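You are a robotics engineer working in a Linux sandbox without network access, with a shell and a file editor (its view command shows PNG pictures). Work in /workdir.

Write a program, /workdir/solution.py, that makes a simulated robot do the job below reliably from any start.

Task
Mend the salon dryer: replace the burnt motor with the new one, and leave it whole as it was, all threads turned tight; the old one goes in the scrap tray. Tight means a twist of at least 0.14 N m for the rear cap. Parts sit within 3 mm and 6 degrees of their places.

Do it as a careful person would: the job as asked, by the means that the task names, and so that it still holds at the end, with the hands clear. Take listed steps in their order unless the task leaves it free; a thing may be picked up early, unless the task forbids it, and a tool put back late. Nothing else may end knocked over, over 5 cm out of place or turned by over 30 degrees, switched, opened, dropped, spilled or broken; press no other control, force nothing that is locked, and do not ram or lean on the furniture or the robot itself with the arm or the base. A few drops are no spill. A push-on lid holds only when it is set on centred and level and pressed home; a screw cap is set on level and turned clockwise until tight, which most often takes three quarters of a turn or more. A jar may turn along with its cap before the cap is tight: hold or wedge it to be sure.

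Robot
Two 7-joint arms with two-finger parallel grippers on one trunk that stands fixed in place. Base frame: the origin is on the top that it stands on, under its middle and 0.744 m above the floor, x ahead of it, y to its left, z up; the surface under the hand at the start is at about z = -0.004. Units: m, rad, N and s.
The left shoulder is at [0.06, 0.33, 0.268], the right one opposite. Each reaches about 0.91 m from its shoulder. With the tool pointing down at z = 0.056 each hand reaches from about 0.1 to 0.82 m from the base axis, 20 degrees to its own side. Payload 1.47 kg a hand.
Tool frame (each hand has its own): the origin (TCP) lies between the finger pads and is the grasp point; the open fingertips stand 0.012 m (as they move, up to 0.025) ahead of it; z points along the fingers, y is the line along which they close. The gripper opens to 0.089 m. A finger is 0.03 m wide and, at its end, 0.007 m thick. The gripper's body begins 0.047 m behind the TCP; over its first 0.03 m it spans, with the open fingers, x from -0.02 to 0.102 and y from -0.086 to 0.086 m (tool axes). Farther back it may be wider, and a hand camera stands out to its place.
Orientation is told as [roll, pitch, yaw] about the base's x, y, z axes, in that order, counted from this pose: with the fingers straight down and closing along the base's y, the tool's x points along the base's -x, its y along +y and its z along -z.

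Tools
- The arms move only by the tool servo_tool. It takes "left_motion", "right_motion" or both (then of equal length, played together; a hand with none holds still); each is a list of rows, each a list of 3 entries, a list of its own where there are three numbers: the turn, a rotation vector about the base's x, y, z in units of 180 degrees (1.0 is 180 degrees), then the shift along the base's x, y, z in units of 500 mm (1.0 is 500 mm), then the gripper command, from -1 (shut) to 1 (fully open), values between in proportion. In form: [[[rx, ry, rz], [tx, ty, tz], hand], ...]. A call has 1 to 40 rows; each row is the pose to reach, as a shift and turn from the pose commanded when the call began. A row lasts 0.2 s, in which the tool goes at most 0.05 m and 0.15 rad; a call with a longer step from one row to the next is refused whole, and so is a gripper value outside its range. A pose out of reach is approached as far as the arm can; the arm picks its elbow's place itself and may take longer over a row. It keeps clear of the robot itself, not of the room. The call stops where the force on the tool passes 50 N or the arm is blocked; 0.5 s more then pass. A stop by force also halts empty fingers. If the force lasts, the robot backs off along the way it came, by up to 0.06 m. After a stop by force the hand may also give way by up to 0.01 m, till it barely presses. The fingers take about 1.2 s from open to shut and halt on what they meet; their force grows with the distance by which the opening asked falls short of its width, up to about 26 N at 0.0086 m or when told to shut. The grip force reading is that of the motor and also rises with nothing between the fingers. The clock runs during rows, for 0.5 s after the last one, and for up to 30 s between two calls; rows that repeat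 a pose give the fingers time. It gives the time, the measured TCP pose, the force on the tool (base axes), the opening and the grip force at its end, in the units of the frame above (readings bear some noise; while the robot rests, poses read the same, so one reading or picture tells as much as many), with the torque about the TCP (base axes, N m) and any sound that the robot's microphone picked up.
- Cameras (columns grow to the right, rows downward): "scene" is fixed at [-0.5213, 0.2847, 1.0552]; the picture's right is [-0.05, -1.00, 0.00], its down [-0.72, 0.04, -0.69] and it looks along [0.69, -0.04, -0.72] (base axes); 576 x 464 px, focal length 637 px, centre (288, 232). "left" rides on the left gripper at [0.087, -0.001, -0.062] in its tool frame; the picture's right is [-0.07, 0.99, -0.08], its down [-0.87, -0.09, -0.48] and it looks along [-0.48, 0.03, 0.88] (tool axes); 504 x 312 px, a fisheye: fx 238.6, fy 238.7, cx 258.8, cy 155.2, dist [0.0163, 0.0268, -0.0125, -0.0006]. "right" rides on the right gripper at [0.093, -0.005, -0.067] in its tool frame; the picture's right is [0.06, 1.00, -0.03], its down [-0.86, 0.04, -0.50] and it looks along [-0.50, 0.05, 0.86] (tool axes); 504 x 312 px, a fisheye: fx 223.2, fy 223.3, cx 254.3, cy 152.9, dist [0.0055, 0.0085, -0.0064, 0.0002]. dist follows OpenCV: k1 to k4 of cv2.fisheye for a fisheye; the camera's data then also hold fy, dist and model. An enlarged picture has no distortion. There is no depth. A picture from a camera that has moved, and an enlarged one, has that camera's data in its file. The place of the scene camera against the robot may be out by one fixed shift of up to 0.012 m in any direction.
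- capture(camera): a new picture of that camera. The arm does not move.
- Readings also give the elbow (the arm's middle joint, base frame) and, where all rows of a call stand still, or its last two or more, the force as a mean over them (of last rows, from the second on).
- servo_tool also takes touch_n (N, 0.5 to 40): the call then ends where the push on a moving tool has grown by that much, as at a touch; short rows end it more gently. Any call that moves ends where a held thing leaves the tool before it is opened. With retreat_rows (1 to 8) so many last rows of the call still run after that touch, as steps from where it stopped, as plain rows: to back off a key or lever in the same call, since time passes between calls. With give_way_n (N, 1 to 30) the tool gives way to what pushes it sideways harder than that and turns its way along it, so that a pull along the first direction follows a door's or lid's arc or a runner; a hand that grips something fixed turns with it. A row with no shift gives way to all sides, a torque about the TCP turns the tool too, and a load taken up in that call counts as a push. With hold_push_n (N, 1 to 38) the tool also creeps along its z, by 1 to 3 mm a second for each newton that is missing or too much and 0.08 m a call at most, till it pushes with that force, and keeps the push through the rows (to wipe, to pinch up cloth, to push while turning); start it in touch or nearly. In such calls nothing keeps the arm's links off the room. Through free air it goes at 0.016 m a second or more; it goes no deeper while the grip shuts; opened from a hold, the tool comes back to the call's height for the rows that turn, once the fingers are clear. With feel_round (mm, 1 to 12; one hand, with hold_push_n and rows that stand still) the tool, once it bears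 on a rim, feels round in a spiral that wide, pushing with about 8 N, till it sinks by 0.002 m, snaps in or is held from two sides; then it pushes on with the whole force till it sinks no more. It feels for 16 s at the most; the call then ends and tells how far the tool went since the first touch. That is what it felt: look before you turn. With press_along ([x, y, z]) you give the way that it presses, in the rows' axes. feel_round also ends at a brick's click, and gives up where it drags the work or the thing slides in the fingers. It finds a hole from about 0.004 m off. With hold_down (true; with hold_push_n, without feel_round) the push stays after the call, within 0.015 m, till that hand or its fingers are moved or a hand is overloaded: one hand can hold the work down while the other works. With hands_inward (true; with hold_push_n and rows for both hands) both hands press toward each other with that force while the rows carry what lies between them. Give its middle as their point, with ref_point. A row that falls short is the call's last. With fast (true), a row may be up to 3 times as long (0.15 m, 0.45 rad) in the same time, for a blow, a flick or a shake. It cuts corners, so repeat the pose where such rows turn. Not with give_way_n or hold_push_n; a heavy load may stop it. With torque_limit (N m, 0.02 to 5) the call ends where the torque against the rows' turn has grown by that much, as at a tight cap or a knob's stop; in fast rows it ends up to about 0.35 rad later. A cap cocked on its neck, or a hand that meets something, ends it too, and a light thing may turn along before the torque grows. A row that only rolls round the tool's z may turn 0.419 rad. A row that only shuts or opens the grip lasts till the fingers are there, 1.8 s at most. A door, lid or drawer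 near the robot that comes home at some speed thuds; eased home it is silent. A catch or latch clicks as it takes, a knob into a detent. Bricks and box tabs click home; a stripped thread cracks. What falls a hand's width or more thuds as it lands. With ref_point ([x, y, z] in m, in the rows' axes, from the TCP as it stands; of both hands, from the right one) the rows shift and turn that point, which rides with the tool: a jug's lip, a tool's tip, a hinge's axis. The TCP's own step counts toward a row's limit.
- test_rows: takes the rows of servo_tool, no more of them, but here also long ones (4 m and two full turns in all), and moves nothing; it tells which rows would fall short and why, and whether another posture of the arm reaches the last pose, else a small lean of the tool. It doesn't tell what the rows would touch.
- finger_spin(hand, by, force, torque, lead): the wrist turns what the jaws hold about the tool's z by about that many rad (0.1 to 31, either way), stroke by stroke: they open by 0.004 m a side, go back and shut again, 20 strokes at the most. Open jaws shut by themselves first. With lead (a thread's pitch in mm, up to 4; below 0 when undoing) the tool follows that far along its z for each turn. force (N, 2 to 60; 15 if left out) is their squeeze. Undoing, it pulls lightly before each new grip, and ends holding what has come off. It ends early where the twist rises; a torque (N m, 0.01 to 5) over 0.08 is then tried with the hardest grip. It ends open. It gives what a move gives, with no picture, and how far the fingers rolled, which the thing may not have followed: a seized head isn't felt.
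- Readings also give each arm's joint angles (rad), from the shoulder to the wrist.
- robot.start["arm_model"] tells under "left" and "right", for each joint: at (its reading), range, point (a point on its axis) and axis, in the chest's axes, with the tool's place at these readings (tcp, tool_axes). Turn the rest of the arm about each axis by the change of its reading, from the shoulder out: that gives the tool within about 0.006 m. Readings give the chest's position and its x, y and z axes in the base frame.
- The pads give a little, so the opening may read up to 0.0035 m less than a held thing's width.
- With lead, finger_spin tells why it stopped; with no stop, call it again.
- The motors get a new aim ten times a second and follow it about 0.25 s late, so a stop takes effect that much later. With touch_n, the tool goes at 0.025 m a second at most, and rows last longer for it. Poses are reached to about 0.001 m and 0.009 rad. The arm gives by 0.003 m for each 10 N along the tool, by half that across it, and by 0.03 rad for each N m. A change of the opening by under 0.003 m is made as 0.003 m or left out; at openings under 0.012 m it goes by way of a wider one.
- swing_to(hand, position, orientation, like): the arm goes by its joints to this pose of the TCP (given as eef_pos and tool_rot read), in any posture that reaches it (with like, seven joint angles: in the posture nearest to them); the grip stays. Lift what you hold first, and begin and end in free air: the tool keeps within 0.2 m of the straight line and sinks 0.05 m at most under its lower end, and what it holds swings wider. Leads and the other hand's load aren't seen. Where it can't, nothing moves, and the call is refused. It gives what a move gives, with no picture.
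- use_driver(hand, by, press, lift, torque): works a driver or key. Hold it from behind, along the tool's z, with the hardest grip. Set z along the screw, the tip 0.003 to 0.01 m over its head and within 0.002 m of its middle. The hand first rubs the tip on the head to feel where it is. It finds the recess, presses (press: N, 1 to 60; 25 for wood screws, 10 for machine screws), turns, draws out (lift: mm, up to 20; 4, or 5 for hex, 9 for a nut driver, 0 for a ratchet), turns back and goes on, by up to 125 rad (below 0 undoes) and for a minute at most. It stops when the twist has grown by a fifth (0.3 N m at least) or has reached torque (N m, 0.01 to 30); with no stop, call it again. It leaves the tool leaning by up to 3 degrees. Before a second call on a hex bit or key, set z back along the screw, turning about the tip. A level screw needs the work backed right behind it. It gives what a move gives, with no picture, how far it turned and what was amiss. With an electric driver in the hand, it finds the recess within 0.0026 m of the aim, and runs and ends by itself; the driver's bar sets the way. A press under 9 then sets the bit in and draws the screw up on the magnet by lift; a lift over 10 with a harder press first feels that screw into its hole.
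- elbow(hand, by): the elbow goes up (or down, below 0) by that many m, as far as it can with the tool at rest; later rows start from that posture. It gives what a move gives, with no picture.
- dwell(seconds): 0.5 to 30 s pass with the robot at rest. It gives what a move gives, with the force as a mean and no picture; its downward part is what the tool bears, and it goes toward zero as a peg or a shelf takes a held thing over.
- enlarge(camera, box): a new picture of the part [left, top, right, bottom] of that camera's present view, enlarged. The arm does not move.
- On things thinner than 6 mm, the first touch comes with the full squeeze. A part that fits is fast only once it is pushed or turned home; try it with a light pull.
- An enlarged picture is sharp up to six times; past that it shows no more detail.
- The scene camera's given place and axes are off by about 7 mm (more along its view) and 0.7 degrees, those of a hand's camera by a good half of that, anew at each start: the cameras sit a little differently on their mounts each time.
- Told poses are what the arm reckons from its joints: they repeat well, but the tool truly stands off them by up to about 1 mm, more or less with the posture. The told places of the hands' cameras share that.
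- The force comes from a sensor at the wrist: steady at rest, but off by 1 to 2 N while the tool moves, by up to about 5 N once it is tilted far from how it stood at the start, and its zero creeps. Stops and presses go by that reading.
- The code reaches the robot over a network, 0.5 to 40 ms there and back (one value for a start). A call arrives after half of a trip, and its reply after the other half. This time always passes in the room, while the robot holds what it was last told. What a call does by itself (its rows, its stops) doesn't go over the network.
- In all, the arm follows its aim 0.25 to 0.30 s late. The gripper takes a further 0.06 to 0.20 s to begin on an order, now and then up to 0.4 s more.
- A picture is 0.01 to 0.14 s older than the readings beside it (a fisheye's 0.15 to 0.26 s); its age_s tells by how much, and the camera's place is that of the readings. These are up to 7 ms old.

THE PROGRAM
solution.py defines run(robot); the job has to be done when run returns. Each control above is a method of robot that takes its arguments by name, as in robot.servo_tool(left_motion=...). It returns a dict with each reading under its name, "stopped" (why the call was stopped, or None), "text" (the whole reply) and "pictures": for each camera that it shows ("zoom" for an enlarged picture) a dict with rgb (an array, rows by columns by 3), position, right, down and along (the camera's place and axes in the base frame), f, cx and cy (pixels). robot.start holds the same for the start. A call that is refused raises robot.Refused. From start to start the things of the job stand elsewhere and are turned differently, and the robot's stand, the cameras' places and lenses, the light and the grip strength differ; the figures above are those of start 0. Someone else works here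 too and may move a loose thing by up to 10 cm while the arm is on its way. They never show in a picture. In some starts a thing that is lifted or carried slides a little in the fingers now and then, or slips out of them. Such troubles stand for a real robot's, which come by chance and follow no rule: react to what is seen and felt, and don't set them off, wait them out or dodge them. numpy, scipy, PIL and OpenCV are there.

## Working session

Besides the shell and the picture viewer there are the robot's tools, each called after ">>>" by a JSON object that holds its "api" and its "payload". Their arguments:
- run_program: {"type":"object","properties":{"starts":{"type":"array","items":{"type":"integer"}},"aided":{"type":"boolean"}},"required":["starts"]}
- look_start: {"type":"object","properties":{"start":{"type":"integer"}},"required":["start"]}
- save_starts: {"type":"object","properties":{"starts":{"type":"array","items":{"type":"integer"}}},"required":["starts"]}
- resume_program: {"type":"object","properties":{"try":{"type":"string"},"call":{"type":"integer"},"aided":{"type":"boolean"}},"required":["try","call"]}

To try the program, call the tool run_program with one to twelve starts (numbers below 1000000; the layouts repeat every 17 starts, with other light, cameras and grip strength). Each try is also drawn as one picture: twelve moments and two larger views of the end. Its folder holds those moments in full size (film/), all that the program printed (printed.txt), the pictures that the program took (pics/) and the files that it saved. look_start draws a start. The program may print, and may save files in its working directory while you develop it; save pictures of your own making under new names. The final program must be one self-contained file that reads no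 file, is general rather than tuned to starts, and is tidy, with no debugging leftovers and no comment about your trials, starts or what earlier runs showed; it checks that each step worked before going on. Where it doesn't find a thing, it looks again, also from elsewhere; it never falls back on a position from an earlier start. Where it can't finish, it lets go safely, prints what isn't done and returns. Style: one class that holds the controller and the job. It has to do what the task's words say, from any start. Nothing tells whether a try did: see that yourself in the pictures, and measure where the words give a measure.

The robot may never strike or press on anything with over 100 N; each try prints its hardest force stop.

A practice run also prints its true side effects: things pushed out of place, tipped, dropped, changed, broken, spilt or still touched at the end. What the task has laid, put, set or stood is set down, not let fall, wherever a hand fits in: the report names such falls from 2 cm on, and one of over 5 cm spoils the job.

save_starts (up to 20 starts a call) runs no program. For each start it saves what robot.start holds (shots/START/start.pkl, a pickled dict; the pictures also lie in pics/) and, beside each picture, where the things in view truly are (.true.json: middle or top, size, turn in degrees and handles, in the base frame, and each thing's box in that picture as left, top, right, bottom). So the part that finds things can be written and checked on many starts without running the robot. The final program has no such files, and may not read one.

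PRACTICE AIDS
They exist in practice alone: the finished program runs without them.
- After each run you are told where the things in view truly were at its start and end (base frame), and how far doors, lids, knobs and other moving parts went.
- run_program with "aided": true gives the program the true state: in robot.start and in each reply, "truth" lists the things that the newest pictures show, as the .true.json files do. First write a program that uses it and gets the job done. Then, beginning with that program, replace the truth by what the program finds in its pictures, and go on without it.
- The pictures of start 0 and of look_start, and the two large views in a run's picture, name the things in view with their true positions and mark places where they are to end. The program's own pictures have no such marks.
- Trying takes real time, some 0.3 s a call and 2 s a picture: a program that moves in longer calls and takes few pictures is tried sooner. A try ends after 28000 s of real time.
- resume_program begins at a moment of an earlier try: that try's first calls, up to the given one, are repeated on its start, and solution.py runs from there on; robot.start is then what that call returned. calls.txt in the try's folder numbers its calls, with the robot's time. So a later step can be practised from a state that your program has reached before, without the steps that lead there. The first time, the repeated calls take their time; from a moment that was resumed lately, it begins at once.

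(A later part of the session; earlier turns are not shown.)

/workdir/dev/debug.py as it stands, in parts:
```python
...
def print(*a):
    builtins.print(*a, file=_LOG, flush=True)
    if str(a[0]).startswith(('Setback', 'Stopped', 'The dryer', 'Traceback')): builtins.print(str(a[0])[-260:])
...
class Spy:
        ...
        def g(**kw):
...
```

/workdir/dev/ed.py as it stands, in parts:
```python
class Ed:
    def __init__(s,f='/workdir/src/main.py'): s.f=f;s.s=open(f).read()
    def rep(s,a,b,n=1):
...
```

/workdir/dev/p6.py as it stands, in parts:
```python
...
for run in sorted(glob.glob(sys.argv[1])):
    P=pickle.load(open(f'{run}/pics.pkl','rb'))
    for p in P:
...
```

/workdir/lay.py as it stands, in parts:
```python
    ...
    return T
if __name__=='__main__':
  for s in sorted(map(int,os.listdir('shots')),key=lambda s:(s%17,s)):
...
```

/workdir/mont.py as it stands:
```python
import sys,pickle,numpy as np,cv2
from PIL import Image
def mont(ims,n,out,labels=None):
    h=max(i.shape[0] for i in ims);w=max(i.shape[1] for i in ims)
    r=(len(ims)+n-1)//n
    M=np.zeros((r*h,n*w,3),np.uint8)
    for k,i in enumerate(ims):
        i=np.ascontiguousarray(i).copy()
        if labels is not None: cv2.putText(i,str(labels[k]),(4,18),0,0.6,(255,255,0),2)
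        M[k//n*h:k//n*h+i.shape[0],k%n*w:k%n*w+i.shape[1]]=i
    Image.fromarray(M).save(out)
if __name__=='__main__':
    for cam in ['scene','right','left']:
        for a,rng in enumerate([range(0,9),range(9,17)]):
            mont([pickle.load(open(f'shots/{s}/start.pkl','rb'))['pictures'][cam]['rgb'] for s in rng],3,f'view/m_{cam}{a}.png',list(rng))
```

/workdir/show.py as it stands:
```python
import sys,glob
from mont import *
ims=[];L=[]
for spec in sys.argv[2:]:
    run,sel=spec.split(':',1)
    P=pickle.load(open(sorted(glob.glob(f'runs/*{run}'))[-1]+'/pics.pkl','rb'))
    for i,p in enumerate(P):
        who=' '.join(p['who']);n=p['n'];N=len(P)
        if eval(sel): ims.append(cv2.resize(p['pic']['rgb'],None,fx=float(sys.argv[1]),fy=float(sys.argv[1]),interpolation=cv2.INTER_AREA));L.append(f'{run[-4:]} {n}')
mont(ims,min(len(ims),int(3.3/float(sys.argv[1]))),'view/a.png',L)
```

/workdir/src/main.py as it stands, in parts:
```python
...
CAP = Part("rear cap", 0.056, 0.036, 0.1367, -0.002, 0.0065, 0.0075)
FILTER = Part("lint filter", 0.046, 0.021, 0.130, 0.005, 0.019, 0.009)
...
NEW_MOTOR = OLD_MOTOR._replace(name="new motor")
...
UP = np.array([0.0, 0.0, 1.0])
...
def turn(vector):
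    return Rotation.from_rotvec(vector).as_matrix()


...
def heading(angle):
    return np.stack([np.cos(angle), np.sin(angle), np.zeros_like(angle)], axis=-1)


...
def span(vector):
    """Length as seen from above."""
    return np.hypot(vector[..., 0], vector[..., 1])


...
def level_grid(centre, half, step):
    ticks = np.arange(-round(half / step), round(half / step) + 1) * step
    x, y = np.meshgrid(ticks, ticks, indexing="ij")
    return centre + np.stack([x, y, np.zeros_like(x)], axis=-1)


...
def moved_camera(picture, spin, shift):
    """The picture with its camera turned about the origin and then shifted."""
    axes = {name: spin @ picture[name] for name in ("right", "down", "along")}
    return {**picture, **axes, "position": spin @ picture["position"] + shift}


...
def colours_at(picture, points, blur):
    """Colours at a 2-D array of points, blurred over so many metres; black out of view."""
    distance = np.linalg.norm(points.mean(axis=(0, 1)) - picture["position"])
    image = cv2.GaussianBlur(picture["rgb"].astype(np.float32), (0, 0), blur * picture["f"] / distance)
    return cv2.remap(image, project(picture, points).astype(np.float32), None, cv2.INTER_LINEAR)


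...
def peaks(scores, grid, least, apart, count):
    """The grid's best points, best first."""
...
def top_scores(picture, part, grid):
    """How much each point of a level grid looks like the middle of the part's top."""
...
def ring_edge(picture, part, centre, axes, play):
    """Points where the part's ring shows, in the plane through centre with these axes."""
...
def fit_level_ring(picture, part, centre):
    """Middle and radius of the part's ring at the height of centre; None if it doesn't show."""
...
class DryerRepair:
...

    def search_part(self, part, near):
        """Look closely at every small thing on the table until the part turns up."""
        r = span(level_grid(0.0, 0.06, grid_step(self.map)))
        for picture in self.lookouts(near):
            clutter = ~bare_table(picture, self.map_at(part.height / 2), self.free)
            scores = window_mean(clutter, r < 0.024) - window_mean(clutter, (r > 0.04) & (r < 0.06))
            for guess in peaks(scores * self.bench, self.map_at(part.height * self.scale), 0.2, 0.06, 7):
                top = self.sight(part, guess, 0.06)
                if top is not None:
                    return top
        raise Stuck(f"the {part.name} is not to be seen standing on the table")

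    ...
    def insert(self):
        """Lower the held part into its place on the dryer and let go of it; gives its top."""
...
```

>>> {"api": "run_program", "payload": {"starts": [13,16,7,8,10,11,12,15,14,18], "aided": true}}

```text
start 13: the program ran to its end; ended at 787 s after 509 calls; force stops 0; side effects: none; picture: runs/029_start13/film.png
truly, at the start (base frame, m): new motor middle [0.015, 0.188, 0.014], turned 25.0 degrees; lint filter middle [0.324, 0.128, 0.108], turned -136.0 degrees; rear cap middle [0.324, 0.128, 0.108], turned 32.0 degrees; scrap top [0.378, 0.291, -0.003], turned -133.0 degrees; leaflet middle [0.465, 0.025, 0.123], turned -140.0 degrees; salon dryer middle [0.27, 0.075, 0.048], turned -136.0 degrees; scrap tray middle [0.378, 0.291, 0.006], turned -133.0 degrees
truly, at the end (base frame, m): lint filter middle [0.324, 0.128, 0.108], turned -143.0 degrees; rear cap middle [0.324, 0.128, 0.107], turned -32.0 degrees; burnt motor middle [0.384, 0.29, 0.018], turned 170.0 degrees; scrap top [0.378, 0.291, -0.003], turned -133.0 degrees
Setback: the rear cap does not run down its thread
Setback: the rear cap does not run down its thread
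Stopped: the rear cap is not to be seen standing on the table. Not done: screw the rear cap tight.

start 16: the program ran to its end; ended at 564 s after 348 calls; force stops 0; side effects: none; picture: runs/029_start16/film.png
truly, at the start (base frame, m): new motor middle [0.012, 0.199, 0.021], turned -126.0 degrees; lint filter middle [0.234, 0.199, 0.119], turned -88.0 degrees; rear cap middle [0.234, 0.199, 0.119], turned 88.0 degrees; scrap top [0.275, 0.366, 0.002], turned -84.0 degrees; leaflet middle [0.533, 0.109, 0.126], turned -91.0 degrees; salon dryer middle [0.237, 0.12, 0.056], turned -88.0 degrees; scrap tray middle [0.275, 0.366, 0.011], turned -84.0 degrees
truly, at the end (base frame, m): new motor middle [0.235, 0.199, 0.102], turned 79.0 degrees; lint filter middle [0.236, 0.199, 0.12], turned -46.0 degrees; rear cap middle [0.235, 0.199, 0.118], turned -48.0 degrees; burnt motor middle [0.284, 0.366, 0.025], turned -174.0 degrees; scrap top [0.275, 0.366, 0.002], turned -84.0 degrees; salon dryer middle [0.237, 0.119, 0.056], turned -88.0 degrees; scrap tray middle [0.275, 0.366, 0.011], turned -84.0 degrees; leaflet middle [0.533, 0.109, 0.126], turned -91.0 degrees
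The dryer is mended.

start 7: the program ran to its end; ended at 537 s after 340 calls; force stops 0; side effects: none; picture: runs/029_start7/film.png
truly, at the start (base frame, m): new motor middle [0.327, 0.182, 0.016], turned 70.0 degrees; lint filter middle [0.291, 0.073, 0.117], turned -132.0 degrees; rear cap middle [0.291, 0.073, 0.116], turned 36.0 degrees; scrap top [0.442, 0.25, -0.002], turned -133.0 degrees; leaflet middle [0.507, -0.036, 0.13], turned -139.0 degrees; scrap tray middle [0.442, 0.25, 0.006], turned -133.0 degrees; salon dryer middle [0.237, 0.013, 0.052], turned -132.0 degrees
truly, at the end (base frame, m): new motor middle [0.292, 0.073, 0.099], turned 101.0 degrees; lint filter middle [0.292, 0.073, 0.117], turned -52.0 degrees; rear cap middle [0.292, 0.073, 0.115], turned 172.0 degrees; burnt motor middle [0.447, 0.254, 0.02], turned 168.0 degrees; scrap top [0.442, 0.25, -0.002], turned -133.0 degrees; salon dryer middle [0.237, 0.014, 0.052], turned -133.0 degrees; leaflet middle [0.507, -0.036, 0.13], turned -139.0 degrees; scrap tray middle [0.442, 0.25, 0.006], turned -133.0 degrees
The dryer is mended.

start 8: the program ran to its end; ended at 510 s after 298 calls; force stops 0; side effects: none; picture: runs/029_start8/film.png
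truly, at the start (base frame, m): new motor middle [0.197, 0.164, 0.017], turned -65.0 degrees; lint filter middle [0.314, 0.082, 0.111], turned -133.0 degrees; rear cap middle [0.314, 0.082, 0.11], turned -133.0 degrees; scrap top [0.389, 0.249, 0.0], turned -116.0 degrees; leaflet middle [0.541, -0.043, 0.133], turned -124.0 degrees; salon dryer middle [0.262, 0.027, 0.051], turned -133.0 degrees; scrap tray middle [0.389, 0.249, 0.009], turned -116.0 degrees
truly, at the end (base frame, m): new motor middle [0.314, 0.081, 0.095], turned 76.0 degrees; lint filter middle [0.314, 0.081, 0.112], turned -133.0 degrees; rear cap middle [0.314, 0.081, 0.11], turned 141.0 degrees; burnt motor middle [0.39, 0.25, 0.022], turned 170.0 degrees; scrap top [0.389, 0.249, 0.0], turned -116.0 degrees; salon dryer middle [0.261, 0.027, 0.051], turned -134.0 degrees; leaflet middle [0.541, -0.043, 0.133], turned -124.0 degrees; scrap tray middle [0.389, 0.249, 0.009], turned -116.0 degrees
The dryer is mended.

start 10: the program ran to its end; ended at 816 s after 600 calls; force stops 0; side effects: none; picture: runs/029_start10/film.png
truly, at the start (base frame, m): new motor middle [0.218, 0.034, 0.013], turned 138.0 degrees; lint filter middle [0.336, 0.213, 0.111], turned -86.0 degrees; rear cap middle [0.336, 0.213, 0.11], turned 54.0 degrees; scrap top [0.266, 0.431, -0.005], turned -87.0 degrees; salon dryer middle [0.342, 0.134, 0.048], turned -86.0 degrees; leaflet middle [0.557, 0.277, 0.134], turned -97.0 degrees; scrap tray middle [0.266, 0.431, 0.004], turned -87.0 degrees
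truly, at the end (base frame, m): new motor middle [0.336, 0.212, 0.094], turned -69.0 degrees; lint filter middle [0.323, 0.583, 0.002], turned -135.0 degrees; rear cap middle [0.366, 0.341, 0.009], turned 7.0 degrees; burnt motor middle [0.266, 0.427, 0.017], turned -153.0 degrees; scrap top [0.266, 0.431, -0.005], turned -87.0 degrees; scrap tray middle [0.266, 0.431, 0.004], turned -87.0 degrees
Setback: the lint filter does not show clearly in the fingers
Setback: the lint filter does not enter its place
Setback: the lint filter does not enter its place
Setback: the lint filter does not enter its place
Setback: the lint filter does not enter its place
Stopped: the lint filter does not enter its place. Not done: fit the lint filter; screw the rear cap tight.

start 11: the program ran to its end; ended at 357 s after 268 calls; force stops 0; side effects: none; picture: runs/029_start11/film.png
truly, at the start (base frame, m): new motor middle [0.383, 0.164, 0.021], turned -89.0 degrees; lint filter middle [0.323, 0.078, 0.121], turned -141.0 degrees; rear cap middle [0.323, 0.078, 0.121], turned 27.0 degrees; scrap top [0.335, 0.241, 0.002], turned -141.0 degrees; leaflet middle [0.571, -0.074, 0.142], turned -140.0 degrees; salon dryer middle [0.26, 0.027, 0.056], turned -141.0 degrees; scrap tray middle [0.335, 0.241, 0.011], turned -141.0 degrees
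truly, at the end (base frame, m): new motor middle [0.383, 0.164, 0.021], turned -89.0 degrees; lint filter middle [0.48, 0.208, 0.009], turned 130.0 degrees; rear cap middle [0.468, 0.108, 0.017], turned 26.0 degrees; burnt motor middle [0.338, 0.234, 0.025], turned 156.0 degrees; scrap top [0.335, 0.241, 0.002], turned -141.0 degrees
Stopped: the new motor is not to be seen standing on the table. Not done: fit the new motor; fit the lint filter; screw the rear cap tight.

start 12: the program ran to its end; ended at 487 s after 291 calls; force stops 0; side effects: none; picture: runs/029_start12/film.png
truly, at the start (base frame, m): new motor middle [0.277, 0.29, 0.017], turned -131.0 degrees; lint filter middle [0.364, 0.139, 0.111], turned -130.0 degrees; rear cap middle [0.364, 0.139, 0.109], turned -130.0 degrees; scrap top [0.476, 0.294, 0.0], turned -130.0 degrees; leaflet middle [0.553, -0.046, 0.137], turned -131.0 degrees; salon dryer middle [0.315, 0.081, 0.05], turned -130.0 degrees; scrap tray middle [0.476, 0.294, 0.008], turned -130.0 degrees
truly, at the end (base frame, m): new motor middle [0.364, 0.138, 0.094], turned -66.0 degrees; lint filter middle [0.364, 0.138, 0.111], turned -130.0 degrees; rear cap middle [0.364, 0.138, 0.109], turned 139.0 degrees; burnt motor middle [0.48, 0.293, 0.021], turned 172.0 degrees; scrap top [0.476, 0.294, 0.0], turned -130.0 degrees; salon dryer middle [0.315, 0.081, 0.05], turned -131.0 degrees; leaflet middle [0.553, -0.046, 0.137], turned -131.0 degrees; scrap tray middle [0.476, 0.294, 0.008], turned -130.0 degrees
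The dryer is mended.

start 15: the program ran to its end; ended at 49 s after 41 calls; force stops 0; side effects: none; picture: runs/029_start15/film.png
truly, at the start (base frame, m): new motor middle [0.104, 0.1, 0.016], turned 33.0 degrees; lint filter middle [0.325, 0.114, 0.11], turned -139.0 degrees; rear cap middle [0.325, 0.114, 0.109], turned -11.0 degrees; scrap top [0.345, 0.294, -0.001], turned -83.0 degrees; salon dryer middle [0.268, 0.065, 0.05], turned -139.0 degrees; leaflet middle [0.476, -0.095, 0.123], turned -145.0 degrees; scrap tray middle [0.345, 0.294, 0.008], turned -83.0 degrees
truly, at the end (base frame, m): new motor middle [0.104, 0.1, 0.016], turned 33.0 degrees; lint filter middle [0.325, 0.114, 0.11], turned -139.0 degrees; rear cap middle [0.325, 0.114, 0.109], turned -11.0 degrees; scrap top [0.345, 0.294, -0.001], turned -83.0 degrees; salon dryer middle [0.268, 0.064, 0.05], turned -139.0 degrees; leaflet middle [0.476, -0.095, 0.123], turned -145.0 degrees; scrap tray middle [0.345, 0.294, 0.008], turned -83.0 degrees
Stopped: the rear cap does not show clearly. Not done: find the dryer; measure the table; take off the rear cap; take off the lint filter; put the burnt motor in the scrap tray; fit the new motor; fit the lint filter; screw the rear cap tight.

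start 14: the program ran to its end; ended at 1280 s after 691 calls; force stops 0; side effects: none; picture: runs/029_start14/film.png
truly, at the start (base frame, m): new motor middle [0.353, -0.027, 0.018], turned 27.0 degrees; lint filter middle [0.248, 0.055, 0.113], turned -135.0 degrees; rear cap middle [0.248, 0.055, 0.112], turned 21.0 degrees; scrap top [0.314, 0.257, 0.001], turned -168.0 degrees; leaflet middle [0.457, -0.119, 0.121], turned -133.0 degrees; scrap tray middle [0.314, 0.257, 0.01], turned -168.0 degrees; salon dryer middle [0.194, 0.001, 0.052], turned -135.0 degrees
truly, at the end (base frame, m): lint filter middle [0.248, 0.054, 0.113], turned -135.0 degrees; rear cap middle [0.248, 0.055, 0.111], turned -73.0 degrees; burnt motor middle [0.315, 0.256, 0.022], turned 164.0 degrees; scrap top [0.314, 0.257, 0.001], turned -168.0 degrees; salon dryer middle [0.194, 0.001, 0.052], turned -136.0 degrees; leaflet middle [0.457, -0.119, 0.121], turned -133.0 degrees; scrap tray middle [0.314, 0.257, 0.01], turned -168.0 degrees
Setback: the rear cap does not run down its thread
Setback: the rear cap does not run down its thread
Setback: the rear cap does not run down its thread
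Setback: the rear cap does not sit as low as it did
The dryer is mended.

start 18: the program ran to its end; ended at 558 s after 336 calls; force stops 0; side effects: none; picture: runs/029_start18/film.png
truly, at the start (base frame, m): new motor middle [0.107, 0.205, 0.018], turned 12.0 degrees; lint filter middle [0.313, 0.25, 0.113], turned -86.0 degrees; rear cap middle [0.313, 0.25, 0.112], turned 6.0 degrees; scrap top [0.192, 0.321, 0.001], turned -82.0 degrees; leaflet middle [0.551, 0.165, 0.13], turned -97.0 degrees; salon dryer middle [0.318, 0.174, 0.052], turned -86.0 degrees; scrap tray middle [0.192, 0.321, 0.008], turned -82.0 degrees
truly, at the end (base frame, m): new motor middle [0.314, 0.25, 0.096], turned -161.0 degrees; lint filter middle [0.314, 0.25, 0.113], turned -87.0 degrees; rear cap middle [0.314, 0.25, 0.111], turned 160.0 degrees; burnt motor middle [0.207, 0.322, 0.022], turned -171.0 degrees; scrap top [0.192, 0.321, 0.001], turned -82.0 degrees; salon dryer middle [0.318, 0.174, 0.052], turned -87.0 degrees; leaflet middle [0.551, 0.165, 0.13], turned -97.0 degrees; scrap tray middle [0.192, 0.321, 0.008], turned -82.0 degrees
The dryer is mended.
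```

```bash
cd /workdir && cat > dev/short.py <<'E'
import sys,re
# short.py run regex : compact z/F listing
L=open(f'/workdir/runs/{sys.argv[1]}/log.txt').read().split('\n');n=int(sys.argv[3]) if len(sys.argv)>3 else 999
for l in L:
    if re.search(sys.argv[2],l):
        m=re.match(r'\s+(\d+) \S+ (\w) (\S+) p\[(.*?)\] r\[(.*?)\] F\[(.*?)\] Tz(\S+) g(\S+)(.*)',l)
        if m: print(m[1],m[3][:18],' '.join(m[4].split()),'F',m[6].replace(',',''),'T',m[7],m[9][:12].strip(),m[9][30:50])
        else: print(l[:170])
        n-=1
        if n==0:break
E
python dev/short.py 029_start13 "CALIB|TABLE|FELT rear|roll<screw_down|Setback" 22; python dev/short.py 029_start14 "CALIB|TABLE|FELT rear|PRESSED|roll<screw_down.*tor|Setback" 30
```

```text
CALIB [0.3237 0.1281 0.1254] [ 0.0068 -0.0007  0.0013 -0.0034  0.0003 -0.0004] TRUE [0.324, 0.128, 0.108] top 0.125 tilt 0 yaw 32.0
TABLE -0.0066 0.966 handle -133.0 tray (array([0.3829, 0.2903, 0.0107]), np.float64(0.05517245689653494))
FELT rear cap [0.3237 0.1281 0.1255] [0.3237 0.1281 0.1254] TRUE [0.324, 0.128, 0.108] top 0.125 tilt 0 yaw 32.0
247 roll<screw_down<sc 324.4 128. 129.6 F -1.3 0.7 2.3 T 0.03  
248 roll<screw_down<sc 324.4 128.1 129.1 F -1.1 1.8 2.6 T 0.03  
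249 roll<screw_down<sc 324.9 127.8 128.3 F -1.1 1.0 2.4 T 0.03  
250 roll<screw_down<sc 325. 127.5 127.8 F -1.3 1.5 2.5 T 0.03  
256 roll<screw_down<sc 324.3 127.7 127.6 F -2.1 2.8 4.6 T 0.04  
257 roll<screw_down<sc 325. 127.9 127.3 F -2.2 2.6 5.6 T 0.02  
258 roll<screw_down<sc 324.8 127.9 126.5 F -0.9 0.7 2.6 T 0.03  
259 roll<screw_down<sc 324.9 127.9 125.9 F -0.8 2.7 3.0 T 0.04  
265 roll<screw_down<sc 324.1 127.9 125.1 F -1.7 1.5 0.4 T -0.17 stopped in  the torque grew by 
271 roll<screw_down<sc 323.9 128.1 125.2 F -1.2 1.5 0.5 T -0.19 stopped in  the torque grew by 
277 roll<screw_down<sc 324.3 127.5 125.1 F -1.0 1.3 0.8 T -0.23 stopped in  the torque grew by 
283 roll<screw_down<sc 324.2 127.5 125.2 F -1.9 1.8 0.7 T -0.24 stopped in  the torque grew by 
Setback: the rear cap does not run down its thread
FELT rear cap [0.3245 0.1275 0.1241] [0.3245 0.1275 0.1254] TRUE [0.324, 0.128, 0.107] top 0.124 tilt 0 yaw 174.0
343 roll<screw_down<sc 323.7 127.1 130.3 F -2.5 1.5 5.4 T 0.04  
344 roll<screw_down<sc 324. 127.8 129.8 F -0.4 3.1 3.0 T 0.04  
345 roll<screw_down<sc 325.3 127.5 129.3 F -1.1 3.9 5.5 T 0.02  
346 roll<screw_down<sc 324.6 127.8 128.7 F 0.8 3.0 3.0 T 0.03  
352 roll<screw_down<sc 324.1 127. 128.7 F -1.8 1.4 4.7 T 0.04  
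CALIB [0.2476 0.0546 0.1305] [-0.0014  0.0057  0.0003  0.0008  0.0042 -0.0042] TRUE [0.248, 0.055, 0.112] top 0.13 tilt 0 yaw 21.0
TABLE -0.0029 0.976 handle -135.0 tray (array([0.3147, 0.2641, 0.0158]), np.float64(0.057271284253105466))
FELT rear cap [0.2476 0.0546 0.13  ] [0.2476 0.0546 0.1305] TRUE [0.248, 0.055, 0.112] top 0.13 tilt 0 yaw 21.0
PRESSED new motor -0.0001
PRESSED lint filter 0.0002
270 roll<screw_down<sc 247.6 54.1 131.8 F -0.4 0.5 1.3 T -0.18 stopped in  the torque grew by 
276 roll<screw_down<sc 247.6 54.4 131.6 F -1.1 0.9 1.1 T -0.21 stopped in  the torque grew by 
282 roll<screw_down<sc 247.6 54.4 131.5 F -1.0 1.2 1.3 T -0.26 stopped in  the torque grew by 
288 roll<screw_down<sc 247.9 54.2 131.5 F -0.8 1.3 1.0 T -0.25 stopped in  the torque grew by 
294 roll<screw_down<sc 247.7 54.5 131.3 F -0.8 1.4 1.0 T -0.26 stopped in  the torque grew by 
Setback: the rear cap does not run down its thread
FELT rear cap [0.2479 0.0543 0.129 ] [0.2479 0.0543 0.1305] TRUE [0.248, 0.055, 0.111] top 0.129 tilt 0 yaw -67.0
366 roll<screw_down<sc 247.4 54.9 132.1 F 0.7 1.1 1.6 T -0.21 stopped in  the torque grew by 
372 roll<screw_down<sc 247.4 54.8 132.2 F 0.0 0.3 0.8 T -0.19 stopped in  the torque grew by 
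378 roll<screw_down<sc 247. 54.3 132.3 F 0.5 0.6 0.8 T -0.26 stopped in  the torque grew by 
384 roll<screw_down<sc 247.7 54.7 132.1 F 0.0 0.4 1.0 T -0.24 stopped in  the torque grew by 
390 roll<screw_down<sc 247.7 55.2 132. F 0.1 1.2 0.5 T -0.23 stopped in  the torque grew by 
Setback: the rear cap does not run down its thread
FELT rear cap [0.2473 0.0548 0.129 ] [0.2473 0.0548 0.1305] TRUE [0.248, 0.055, 0.111] top 0.129 tilt 0 yaw -159.0
462 roll<screw_down<sc 248.3 54.9 131.9 F 0.4 1.2 1.5 T -0.21 stopped in  the torque grew by 
468 roll<screw_down<sc 247.1 54.2 131.6 F 0.5 0.6 0.8 T -0.2 stopped in  the torque grew by 
474 roll<screw_down<sc 247.3 54.5 131.5 F 0.4 0.3 0.9 T -0.25 stopped in  the torque grew by 
480 roll<screw_down<sc 247.1 54.4 131.2 F 0.3 0.7 0.9 T -0.25 stopped in  the torque grew by 
486 roll<screw_down<sc 247.8 54.7 131.1 F 1.2 1.7 0.6 T -0.27 stopped in  the torque grew by 
Setback: the rear cap does not run down its thread
FELT rear cap [0.2471 0.0544 0.129 ] [0.2471 0.0544 0.1305] TRUE [0.248, 0.055, 0.111] top 0.129 tilt 0 yaw 114.0
558 roll<screw_down<sc 248. 54.8 127.3 F 1.3 0.4 0.4 T -0.2 stopped in  the torque grew by 
FELT rear cap None [0.2474 0.0541 0.1305] TRUE [0.248, 0.055, 0.111] top 0.129 tilt 0 yaw 20.0
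Setback: the rear cap does not sit as low as it did
FELT rear cap [0.2474 0.0541 0.1291] [0.2474 0.0541 0.1305] TRUE [0.248, 0.055, 0.111] top 0.129 tilt 0 yaw 20.0
```

```bash
cd /workdir && python dev/short.py 029_start10 "TABLE|PICKED lint|INHAND lint|PRESSED|lower<insert|Setback|SIGHT new motor .0.33" 22;  python dev/short.py 028_start0 "INHAND|lower<insert|SIGHT dryer|SIGHT new motor .0.24" 22; python show.py 0.6 "029_start15:'calibrate' in who" "029_start10:'look_in_hand' in who and n<260"
```

```text
TABLE -0.0075 1.0 handle -87.0 tray (array([0.2659, 0.4273, 0.0145]), np.float64(0.05600000000000005))
208 lower<insert<set_i 337.1 213.3 126.4 F -1.4 1.1 6.7 T 0.03  
PRESSED new motor 0.0001
SIGHT new motor [0.336  0.2134 0.1175] -> [0.3366 0.2128 0.1175] TRUE [0.337, 0.213, 0.094] top 0.116 tilt 0 yaw -69.0
PICKED lint filter [0.0003 0.     0.0048] 0.0 [-0.0002  0.0001 -0.0001] 0.01891467879279805 [0.3953 0.5039 0.2075] TRUE [0.395, 0.504, 0.196] top 0.206 tilt 0 yaw -151.0
SIGHT new motor [0.3366 0.2128 0.1175] -> [0.3366 0.2126 0.1175] TRUE [0.337, 0.213, 0.094] top 0.116 tilt 0 yaw -69.0
INHAND lint filter [ 0.0079 -0.      0.0006] 0.0 [0.3359 0.2201 0.2122] TRUE [0.336, 0.212, 0.196] top 0.207 tilt 1 yaw -86.0
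239 lower<insert<set_i 337.5 204.6 141.4 F 0.7 0.2 -0.8 T -0.01 TOUCH 
INHAND lint filter [ 0.0032 -0.      0.0026] 0.09 [0.3373 0.2075 0.1542] TRUE [0.337, 0.204, 0.141] top 0.154 tilt 8 yaw -85.0
245 lower<insert<set_i 337.2 207.9 136.9 F 0.4 0.1 -0.5 T -0.01 TOUCH 
Setback: the lint filter does not show clearly in the fingers
PICKED lint filter [0.0007 0.     0.0046] 0.0 [ 0.0002 -0.0003 -0.    ] 0.018830776039072083 [0.3364 0.583  0.2079] TRUE [0.336, 0.583, 0.196] top 0.206 tilt 0 yaw -111.0
SIGHT new motor [0.3366 0.2126 0.1175] -> [0.3365 0.2126 0.1175] TRUE [0.336, 0.212, 0.094] top 0.116 tilt 0 yaw -69.0
INHAND lint filter [ 0.0085 -0.     -0.0019] 0.0 [0.3363 0.2209 0.2143] TRUE [0.336, 0.213, 0.198] top 0.209 tilt 1 yaw -64.0
284 lower<insert<set_i 337.9 203.7 140.1 F 0.9 0.2 -0.8 T -0.02 TOUCH 
INHAND lint filter [ 0.0085 -0.     -0.0019] 0.0 [0.3368 0.2127 0.1551] TRUE [0.337, 0.205, 0.139] top 0.15 tilt 1 yaw -64.0
290 lower<insert<set_i 338.2 202. 140.1 F 0.5 0.4 -0.1 T 0.0 TOUCH 
INHAND lint filter [ 0.0085 -0.     -0.0019] 0.0 [0.3366 0.2111 0.1557] TRUE [0.337, 0.203, 0.14] top 0.151 tilt 1 yaw -64.0
296 lower<insert<set_i 337.6 204.9 139.7 F 0.6 0.4 -0.7 T -0.01 TOUCH 
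INHAND lint filter [ 0.0085 -0.     -0.0019] 0.032 [0.3361 0.2139 0.1555] TRUE [0.336, 0.206, 0.14] top 0.151 tilt 2 yaw -64.0
302 lower<insert<set_i 339.1 204.4 140.2 F 0.8 0.2 -0.3 T -0.01 TOUCH 
INHAND lint filter [ 0.0085 -0.     -0.0019] 0.032 [0.3378 0.2125 0.1551] TRUE [0.338, 0.204, 0.14] top 0.15 tilt 1 yaw -64.0
SIGHT dryer's neck [0.2466 0.1109 0.1071] -> [0.247  0.1118 0.1071] 
INHAND new motor [-0.0004  0.      0.0088] 0.0 [0.2469 0.1117 0.2068] TRUE [0.247, 0.111, 0.184] top 0.207 tilt 0 yaw -24.0
247 lower<insert<set_i 247.7 112. 131.4 F -0.4 0.3 1.4 T 0.0 TOUCH 
SIGHT new motor [0.247  0.1118 0.1228] -> [0.2472 0.1106 0.1228] TRUE [0.247, 0.111, 0.1] top 0.123 tilt 0 yaw -24.0
SIGHT new motor [0.2472 0.1106 0.1228] -> [0.2472 0.1107 0.1228] TRUE [0.247, 0.111, 0.1] top 0.123 tilt 0 yaw -24.0
INHAND lint filter [-0.      0.      0.0047] 0.0 [0.2476 0.1108 0.211 ] TRUE [0.248, 0.111, 0.2] top 0.211 tilt 0 yaw -133.0
278 lower<insert<set_i 247.2 110.4 133.3 F -0.4 0.1 1.0 T 0.0 TOUCH 
INHAND rear cap [ 0.      0.     -0.0022] 0.0 [0.2469 0.1103 0.2185] TRUE [0.247, 0.111, 0.2] top 0.218 tilt 0 yaw 19.0
370 lower<insert<set_i 247.5 110.1 140.9 F -0.5 0.3 0.6 T 0.01 TOUCH 
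INHAND rear cap [ 0.      0.     -0.0022] 0.0 [0.2472 0.1103 0.1832] TRUE [0.248, 0.111, 0.165] top 0.183 tilt 0 yaw 19.0
376 lower<insert<set_i 246.8 109.1 141.5 F -0.6 0.1 0.6 T 0.01 TOUCH 
INHAND rear cap [ 0.      0.     -0.0022] 0.0 [0.2465 0.1094 0.1832] TRUE [0.247, 0.11, 0.165] top 0.183 tilt 0 yaw 19.0
382 lower<insert<set_i 248.4 110.5 141.5 F -0.6 0.2 0.5 T 0.01 TOUCH 
INHAND rear cap [ 0.      0.     -0.0022] 0.0 [0.2486 0.1114 0.1834] TRUE [0.249, 0.112, 0.165] top 0.184 tilt 0 yaw 19.0
388 lower<insert<set_i 249.2 108.4 159.9 F -0.3 0.0 -0.4 T 0.01 TOUCH 
INHAND rear cap [ 0.      0.     -0.0022] 0.0 [0.2481 0.1097 0.1835] TRUE [0.249, 0.11, 0.165] top 0.184 tilt 0 yaw 19.0
394 lower<insert<set_i 246.2 111.3 136.1 F -0.5 0.0 0.5 T 0.0 TOUCH 
```

View /workdir/view/a.png

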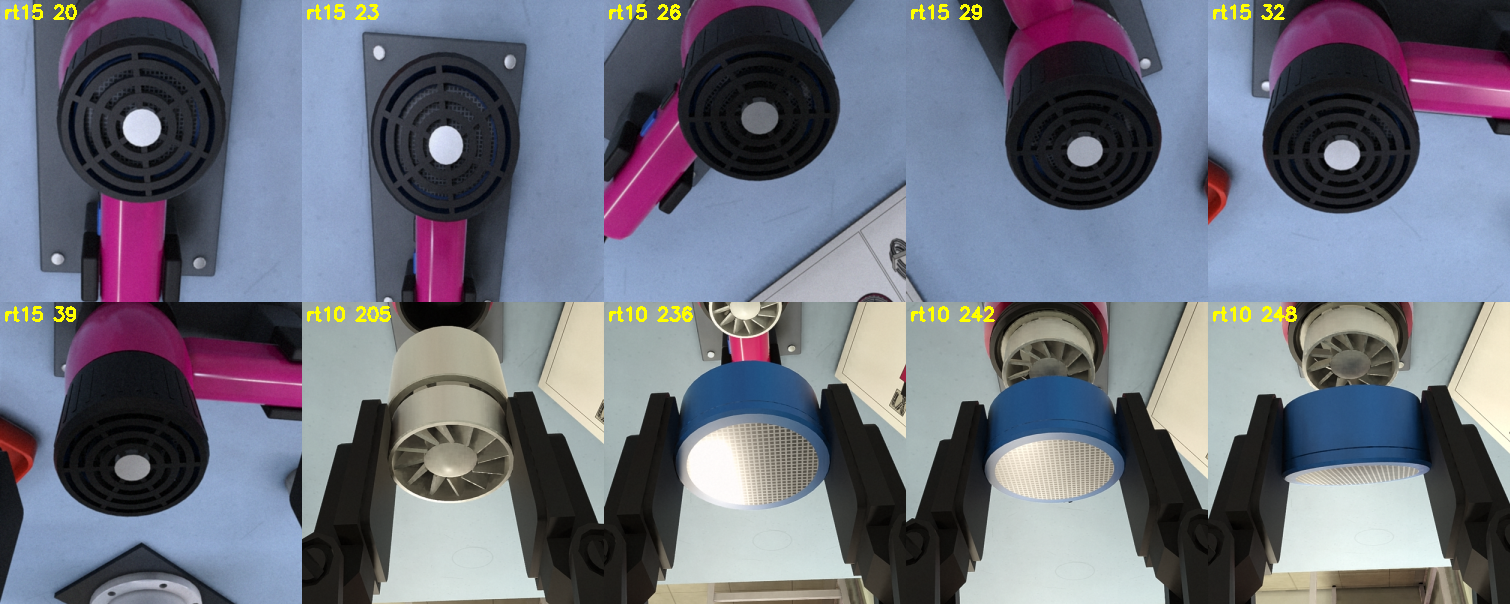

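```bash
cd /workdir && python - <<'E'
import sys,pickle;sys.path.insert(0,'/workdir/src')
from main import *
np.set_printoptions(precision=4,suppress=True)
for p in pickle.load(open(f'runs/029_start15/pics.pkl','rb')):
    if 'calibrate' in p['who']:
        g=p['args'][0];grid=level_grid(g,0.05,0.0007);sc=top_scores(p['pic'],CAP,grid);pk=peaks(sc,grid,0,1,1)[0]
        e=ring_edge(p['pic'],CAP,pk,np.eye(3),0.004)
        print(g,sc.max(),pk,fit_level_ring(p['pic'],CAP,pk),np.percentile(span(e-pk),[10,50,90]))
for p in pickle.load(open(f'runs/029_start11/pics.pkl','rb')):
    if 'search_part' in p['who'] and p['args']:
        g=p['args'][0];t=np.array([0.383,0.164,g[2]])
        if span(g-t)<0.08:
            grid=level_grid(t,0.04,0.0007);sc=top_scores(p['pic'],NEW_MOTOR,grid);pk=peaks(sc,grid,0,1,1)[0]
            print(p['n'],g,sc.max(),pk,fit_level_ring(p['pic'],NEW_MOTOR,pk),colours_at(p['pic'], level_grid(pk, 0.004, 0.001), 0.001).mean(axis=(0, 1)))
E
python show.py 1 "029_start11:'search_part' in who and 'lookouts' in who and n<195"
```

```text
[0.3231 0.1054 0.1367] 0.6801642 [0.3308 0.1173 0.1367] (array([0.3304, 0.1167, 0.1367]), np.float64(0.0057561461612712994)) [0.0051 0.0058 0.0064]
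[0.3231 0.1054 0.1367] 0.6607997 [0.3273 0.1131 0.1367] (array([0.327 , 0.1135, 0.1367]), np.float64(0.005584177551588101)) [0.005  0.0055 0.0061]
[0.3231 0.1054 0.1367] 0.6904318 [0.3273 0.1243 0.1367] None [0.0045 0.0057 0.0064]
[0.3231 0.1054 0.1367] 0.72968924 [0.3133 0.1096 0.1367] None [0.0044 0.0055 0.0066]
[0.3231 0.1054 0.1367] 0.66447115 [0.3329 0.1047 0.1367] None [0.0042 0.0056 0.0067]
[0.3231 0.1054 0.1267] 0.7633355 [0.3294 0.1082 0.1267] (array([0.3287, 0.1084, 0.1267]), np.float64(0.00575471465068777)) [0.0051 0.0059 0.0064]
```

View /workdir/view/a.png

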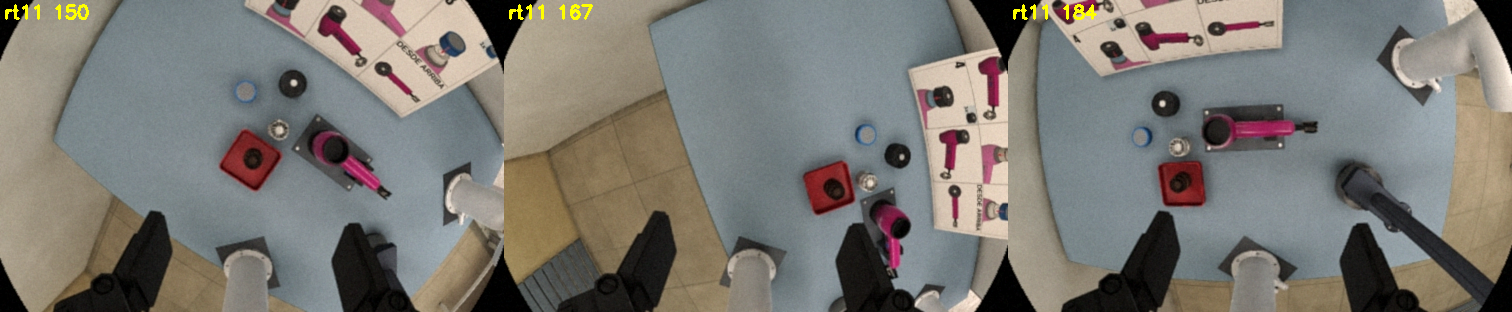

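```bash
cd /workdir && cat > dev/p8.py <<'E'
import sys,pickle,glob,time,collections;sys.path.insert(0,'src')
from main import *
np.set_printoptions(precision=1,suppress=True,linewidth=200)
FOOT={CAP:0.028,FILTER:0.023,NEW_MOTOR:0.0207}
def edge_strength(picture, part, scale, tops, axes, blur):
    spokes = heading(np.linspace(0, 2 * np.pi, 48, endpoint=False))
    circles = [(part.ring, 0, spokes), (part.width / 2, 0, spokes),
               (FOOT[part], part.height, heading(np.linspace(-1.1, 1.1, 24)))]
    inner, outer = (np.log(15 + colours_at(picture, tops[:, None] + np.vstack(
        [(radius * scale + side) * ways + depth * scale * UP for radius, depth, ways in circles]) @ axes.T, blur / 2))
        for side in (-blur, blur))
    step = np.linalg.norm(outer - inner, axis=-1)
    return (step / (step + 0.25)).mean(axis=1)
def fit_held(picture, part, scale, top, lean):
    for step, count in ((0.001, 12), (0.0002, 6)):
        ticks = step * np.arange(-count, count + 1)
        tops = top + np.array([(x, 0, z) for x in ticks for z in ticks])
        leans = lean + 25 * ticks
        scores = np.array([edge_strength(picture, part, scale, tops, turn([0, angle, 0]), 0.0006 + step / 2) for angle in leans])
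        row, column = np.unravel_index(scores.argmax(), scores.shape)
        top, lean = tops[column], leans[row]
    return top, lean, scores.max()
if __name__=='__main__':
  for run in sorted(glob.glob(sys.argv[1])):
    P=pickle.load(open(f'{run}/pics.pkl','rb'));k=0
    for p in P:
        n,top,lean,_=p['held']
        ref=p['who'][-1]=='pick_up'
        if not n or not ('look_in_hand' in p['who'] or ref): continue
        k=0 if ref else k+1
        if k>2: continue
        pos,ax=p['pose'];pic=moved_camera(p['pic'],ax.T,-ax.T@pos)
        part={q.name:q for q in(CAP,FILTER,NEW_MOTOR)}[n];t0=time.time();T=p['T'][n]
        if ref: top0,lean0=top,lean
        f=fit_held(pic,part,p['scale'],top0,lean0)
        mid=f[0]+turn([0,f[1],0])@UP*part.height*p['scale']/2
        err=(mid-ax.T@(np.array(T['centre'])-pos))*1000
        print(f"\n{run[5:8]}_{run[14:]} {n[:4]}" if ref else ' |',(f[0]-top0)[[0,2]]*1000,f"l{np.degrees(f[1]-lean0):.1f} s{f[2]:.2f} e{err[[0,2]]} t{T['tilt']}",end='')
  print(time.time()-t0)
E
python dev/p8.py 'runs/02[89]_start*' ; python dev/p8.py 'runs/019_start[056]'
```

```text
028_0 new  [-1.8  1.8] l-0.3 s0.68 e[-1.6  1.6] t0 | [-2.6  2.2] l1.4 s0.67 e[-1.7  1.8] t0
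028_0 lint [-0.8  1. ] l1.1 s0.60 e[-0.9  0.4] t0 | [-1.8  1.6] l0.9 s0.67 e[-2.1  1.2] t0
028_0 rear [-2.8  2.6] l1.7 s0.70 e[-2.6  2.4] t0 | [-2.   1.8] l1.4 s0.79 e[-2.   1.6] t0 | [-1.2  1.4] l2.0 s0.77 e[-1.5  1.5] t0
028_1 new  [-7.   6.6] l-1.1 s0.57 e[-5.5  5.3] t0
028_1 new  [13. -4.] l-17.2 s0.60 e[ 7.4 -5.7] t0 | [-2.8  2.4] l1.1 s0.70 e[-1.7  1.8] t0
028_1 lint [-1.2  1.8] l-0.9 s0.67 e[-0.3  1.1] t0 | [-0.8  0.6] l1.1 s0.67 e[-0.7  0.6] t0
028_1 rear [-2.6  2. ] l3.2 s0.74 e[-1.2  1.1] t0 | [-2.8  2.2] l1.7 s0.79 e[-2.3  2. ] t0
028_14 new  [12.2 -4.4] l-16.3 s0.67 e[ 7.3 -5.8] t0 | [-1.2  1.8] l0.0 s0.68 e[-1.1  1. ] t0
028_14 lint [-0.8  1.2] l-0.3 s0.66 e[-0.9  0.9] t0 | [-1.4  1.4] l1.1 s0.66 e[-2.5  0.5] t0
028_2 new  [-2.4  1.8] l-1.4 s0.58 e[-3.7  2.1] t0 | [1.  0.4] l0.0 s0.69 e[0.7 0.7] t0
028_2 lint [-0.4  0.4] l0.6 s0.62 e[-0.3  0.5] t0 | [-0.8  1. ] l0.3 s0.66 e[-1.2  0.6] t0
028_2 rear [-4.6  2.6] l-0.3 s0.68 e[-5.8  3.1] t0 | [-0.6  0.8] l1.7 s0.81 e[-0.8  1.3] t0
028_7 new  [13.2 -4.4] l-16.9 s0.65 e[ 7.3 -5.4] t0 | [-2.8  1.8] l0.9 s0.68 e[-1.3  2.3] t0
028_7 lint [-1.2  1.2] l1.4 s0.65 e[-1.1  1. ] t0 | [-1.8  1.6] l1.4 s0.67 e[-1.5  1.2] t0
028_9 new  [-0.8  1.4] l-0.3 s0.64 e[-0.7  0.6] t0
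028_9 new  [-1.8  1.8] l-0.6 s0.61 e[-1.6  1. ] t0
028_9 new  [-0.2  0.2] l-1.1 s0.60 e[-0.4 -0.6] t0
028_9 new  [-2.4  1.6] l0.9 s0.67 e[-1.   0.8] t0 | [-1.6  0.8] l0.6 s0.68 e[-0.3  1. ] t0
028_9 lint [-0.8  1.2] l-0.6 s0.65 e[-1.1  1.1] t0 | [-1.2  0.8] l1.1 s0.65 e[-0.9  0.5] t0
028_9 rear [-8.8  5.6] l0.9 s0.64 e[-8.5  4.8] t0 | [-1.4  4. ] l2.3 s0.80 e[-1.  -0.1] t1
029_10 new  [13.2 -3.6] l-17.2 s0.66 e[ 8.1 -6.1] t0 | [-1.4  1.8] l0.3 s0.72 e[-0.9  0.8] t0
029_10 lint [-0.2  0.4] l0.0 s0.67 e[ 0.4 -0.5] t0 | [-1.8  1.2] l0.6 s0.62 e[-1.1 -0.3] t1 | [-3.2  0.8] l7.7 s0.59 e[-1.2  0.2] t8
029_10 lint [-0.6  1.2] l-0.6 s0.66 e[0.4 0.2] t0 | [-1.8 -0.6] l0.9 s0.60 e[-1.6  0.1] t1 | [-2.2 -0.8] l1.4 s0.59 e[-2.1  0.1] t1
029_10 lint [-1.2  1. ] l-0.6 s0.65 e[ 0.1 -0. ] t0 | [-2.   1.8] l0.6 s0.62 e[-1.5  0.1] t0 | [-2.  -0.8] l1.7 s0.59 e[-1.4 -0.1] t3
029_10 lint [-1.2  1.2] l-0.6 s0.65 e[-1.   0.2] t0 | [-2.   1.6] l0.6 s0.60 e[-1.6  1. ] t0 | [-2.   1.4] l0.9 s0.58 e[-1.2  0.7] t1
029_10 lint [-0.6  0.2] l-0.6 s0.67 e[ 0.  -0.8] t0 | [-1.6  1. ] l0.9 s0.62 e[-2.1 -0.1] t0 | [-1.6  1. ] l1.1 s0.59 e[-2.1  0.3] t1
029_12 new  [-1.8  2.2] l0.0 s0.62 e[-1.   1.6] t0 | [-2.   1.4] l1.1 s0.69 e[-0.7  0.8] t0
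029_12 lint [-0.2  0. ] l0.9 s0.63 e[ 0.9 -0.7] t0 | [-0.4  0.2] l1.4 s0.66 e[ 0.1 -1.1] t0
029_12 rear [-1.4  1.2] l2.6 s0.74 e[-0.5  0.4] t0 | [-1.2  1.4] l2.0 s0.80 e[-0.5  0.7] t0
029_13 new  [12.  -3.2] l-18.9 s0.64 e[ 6.  -4.1] t0 | [12.2 -3.4] l-18.9 s0.69 e[ 5.7 -3.8] t8
029_13 lint [-1.2  1.8] l-0.6 s0.66 e[-0.7  1.3] t0 | [-1.8  1.6] l0.9 s0.66 e[-1.2  1.1] t0
029_13 rear [-2.8  2.4] l3.2 s0.74 e[-1.2  1.6] t0 | [-2.8  2. ] l2.0 s0.80 e[-1.8  1.2] t0
029_13 rear [-2.4  2.2] l2.9 s0.74 e[-1.2  1.4] t0 | [-2.  -2.2] l1.7 s0.80 e[-1.5  1.1] t0
029_14 new  [12.4 -4.4] l-16.3 s0.61 e[ 5.5 -5.8] t0 | [-0.8  1.2] l0.0 s0.68 e[-1.2  0.6] t0
029_14 lint [-0.8  0.8] l-0.6 s0.67 e[-0.1  0.5] t0 | [-1.8  1. ] l0.9 s0.66 e[-2.3 -0.2] t0
029_14 rear [-1.6  0.8] l2.6 s0.74 e[-0.2  0.1] t0 | [-2.4  2.2] l2.3 s0.79 e[-2.6  0.7] t0
029_14 rear [-2.6  1.8] l2.6 s0.75 e[-0.8  1.1] t0 | [-3.   1.8] l2.0 s0.80 e[-2.3  1. ] t0
029_14 rear [-1.8  1.2] l2.6 s0.75 e[-0.3  0.5] t0 | [-2.4  1.8] l2.3 s0.79 e[-2.3  1.2] t0
029_14 rear [-2.4  1.6] l2.6 s0.75 e[-1.1  0.9] t0 | [-2.8  1.4] l2.3 s0.79 e[-3.1  0.6] t0
029_14 rear [-1.6  1.2] l2.6 s0.74 e[-0.9  0.5] t0 | [-2.   1.8] l2.0 s0.80 e[-2.9  0.8] t0
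029_16 new  [-13.   12.2] l-3.2 s0.53 e[-14.   12.5] t0 | [-2.6  2.8] l1.1 s0.66 e[-1.2  2.4] t17
029_16 lint [-3.   2.6] l-0.3 s0.63 e[-2.8  2.3] t0 | [-2.8  2. ] l1.4 s0.65 e[-0.8  2. ] t0
029_16 rear [-5.8  4.2] l3.7 s0.67 e[-4.6  4.3] t0 | [-3.8  3. ] l1.4 s0.80 e[-2.7  2.8] t0 | [-3.   2.2] l2.3 s0.79 e[-1.2  2.1] t0
029_18 new  [-2.6  2.4] l-0.3 s0.58 e[-1.5  1.9] t0 | [-1.4  1.6] l0.3 s0.66 e[-0.1  1.4] t17
029_18 lint [0.4 0.2] l-0.3 s0.65 e[0.3 0.1] t0 | [-1.4  1. ] l0.6 s0.63 e[-1.4  1.4] t0
029_18 rear [-2.   1.4] l2.6 s0.75 e[-1.9  1.1] t0 | [-1.8  1.6] l2.6 s0.77 e[-1.5  1.4] t0 | [-0.8  1. ] l2.6 s0.75 e[-0.2  1.2] t0
029_7 new  [-2.  2.] l-0.6 s0.70 e[-1.7  2.4] t0 | [12.2 -1.8] l-16.6 s0.71 e[ 6.2 -2.8] t0
029_7 lint [-1.2  1.6] l0.0 s0.63 e[-1.6  1.9] t0 | [-2.   1.6] l1.1 s0.68 e[-1.9  1.6] t0
029_7 rear [-3.2  2.2] l2.0 s0.69 e[-2.1  1.7] t0 | [-3.   2.4] l2.9 s0.77 e[-1.5  2.7] t0
029_8 new  [-0.6  0.8] l0.6 s0.66 e[-0.6  0.4] t0 | [-1.   8.4] l-0.3 s0.70 e[-1.3  0.8] t0
029_8 lint [-0.8  1.2] l-1.1 s0.66 e[-0.8  0.8] t0 | [-1.   1.2] l0.0 s0.63 e[-1.   0.6] t0
029_8 rear [-4.   3.2] l3.4 s0.67 e[-4.2  2.6] t0 | [-0.8  1.2] l1.7 s0.80 e[-1.2  1.2] t00.5129086971282959

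019_0 new  [-2.8  3.4] l-0.6 s0.68 e[-2.5  2.9] t0 | [-4.  4.] l1.1 s0.69 e[-2.6  3.4] t0 | [-1.8  1.8] l0.6 s0.71 e[-1.2  1.5] t2
019_0 lint [-3.   3.2] l0.9 s0.61 e[-2.5  2.4] t0 | [-2.6  2.8] l1.4 s0.66 e[-2.5  2.4] t0
019_5 new  [-5.8  5.6] l-3.2 s0.57 e[-5.7  4.6] t0 | [-3.   2.6] l1.1 s0.69 e[-1.1  1.8] t8
019_5 lint [-1.6  1.8] l0.6 s0.59 e[-1.   1.5] t0 | [-1.8  1. ] l0.6 s0.62 e[-2.  1.] t0
019_5 rear [-8.2  5.2] l2.3 s0.65 e[-7.5  4.3] t0 | [-3.   2.2] l1.7 s0.77 e[-2.4  1.5] t0
019_6 new  [-2.2  2.2] l-0.9 s0.64 e[-3.3  2.7] t0 | [-0.6 10.2] l0.6 s0.71 e[-1.8  1.9] t7 | [-2.2 11.6] l-7.4 s0.59 e[-5.8  2.6] t107
019_6 new  [ 0.8 -0.6] l2.3 s0.61 e[ 1.2 -0.3] t0 | [-1.4  6.2] l0.6 s0.71 e[-0.6  2.1] t1
019_6 lint [0.  0.8] l-0.9 s0.66 e[-0.6  1.2] t0 | [-0.8  1.4] l0.3 s0.67 e[-1.2  1. ] t1
019_6 rear [-3.4  2.2] l3.7 s0.70 e[-2.8  2.3] t0 | [-0.8 -3.4] l1.7 s0.79 e[-0.4  0.4] t00.46337366104125977
```

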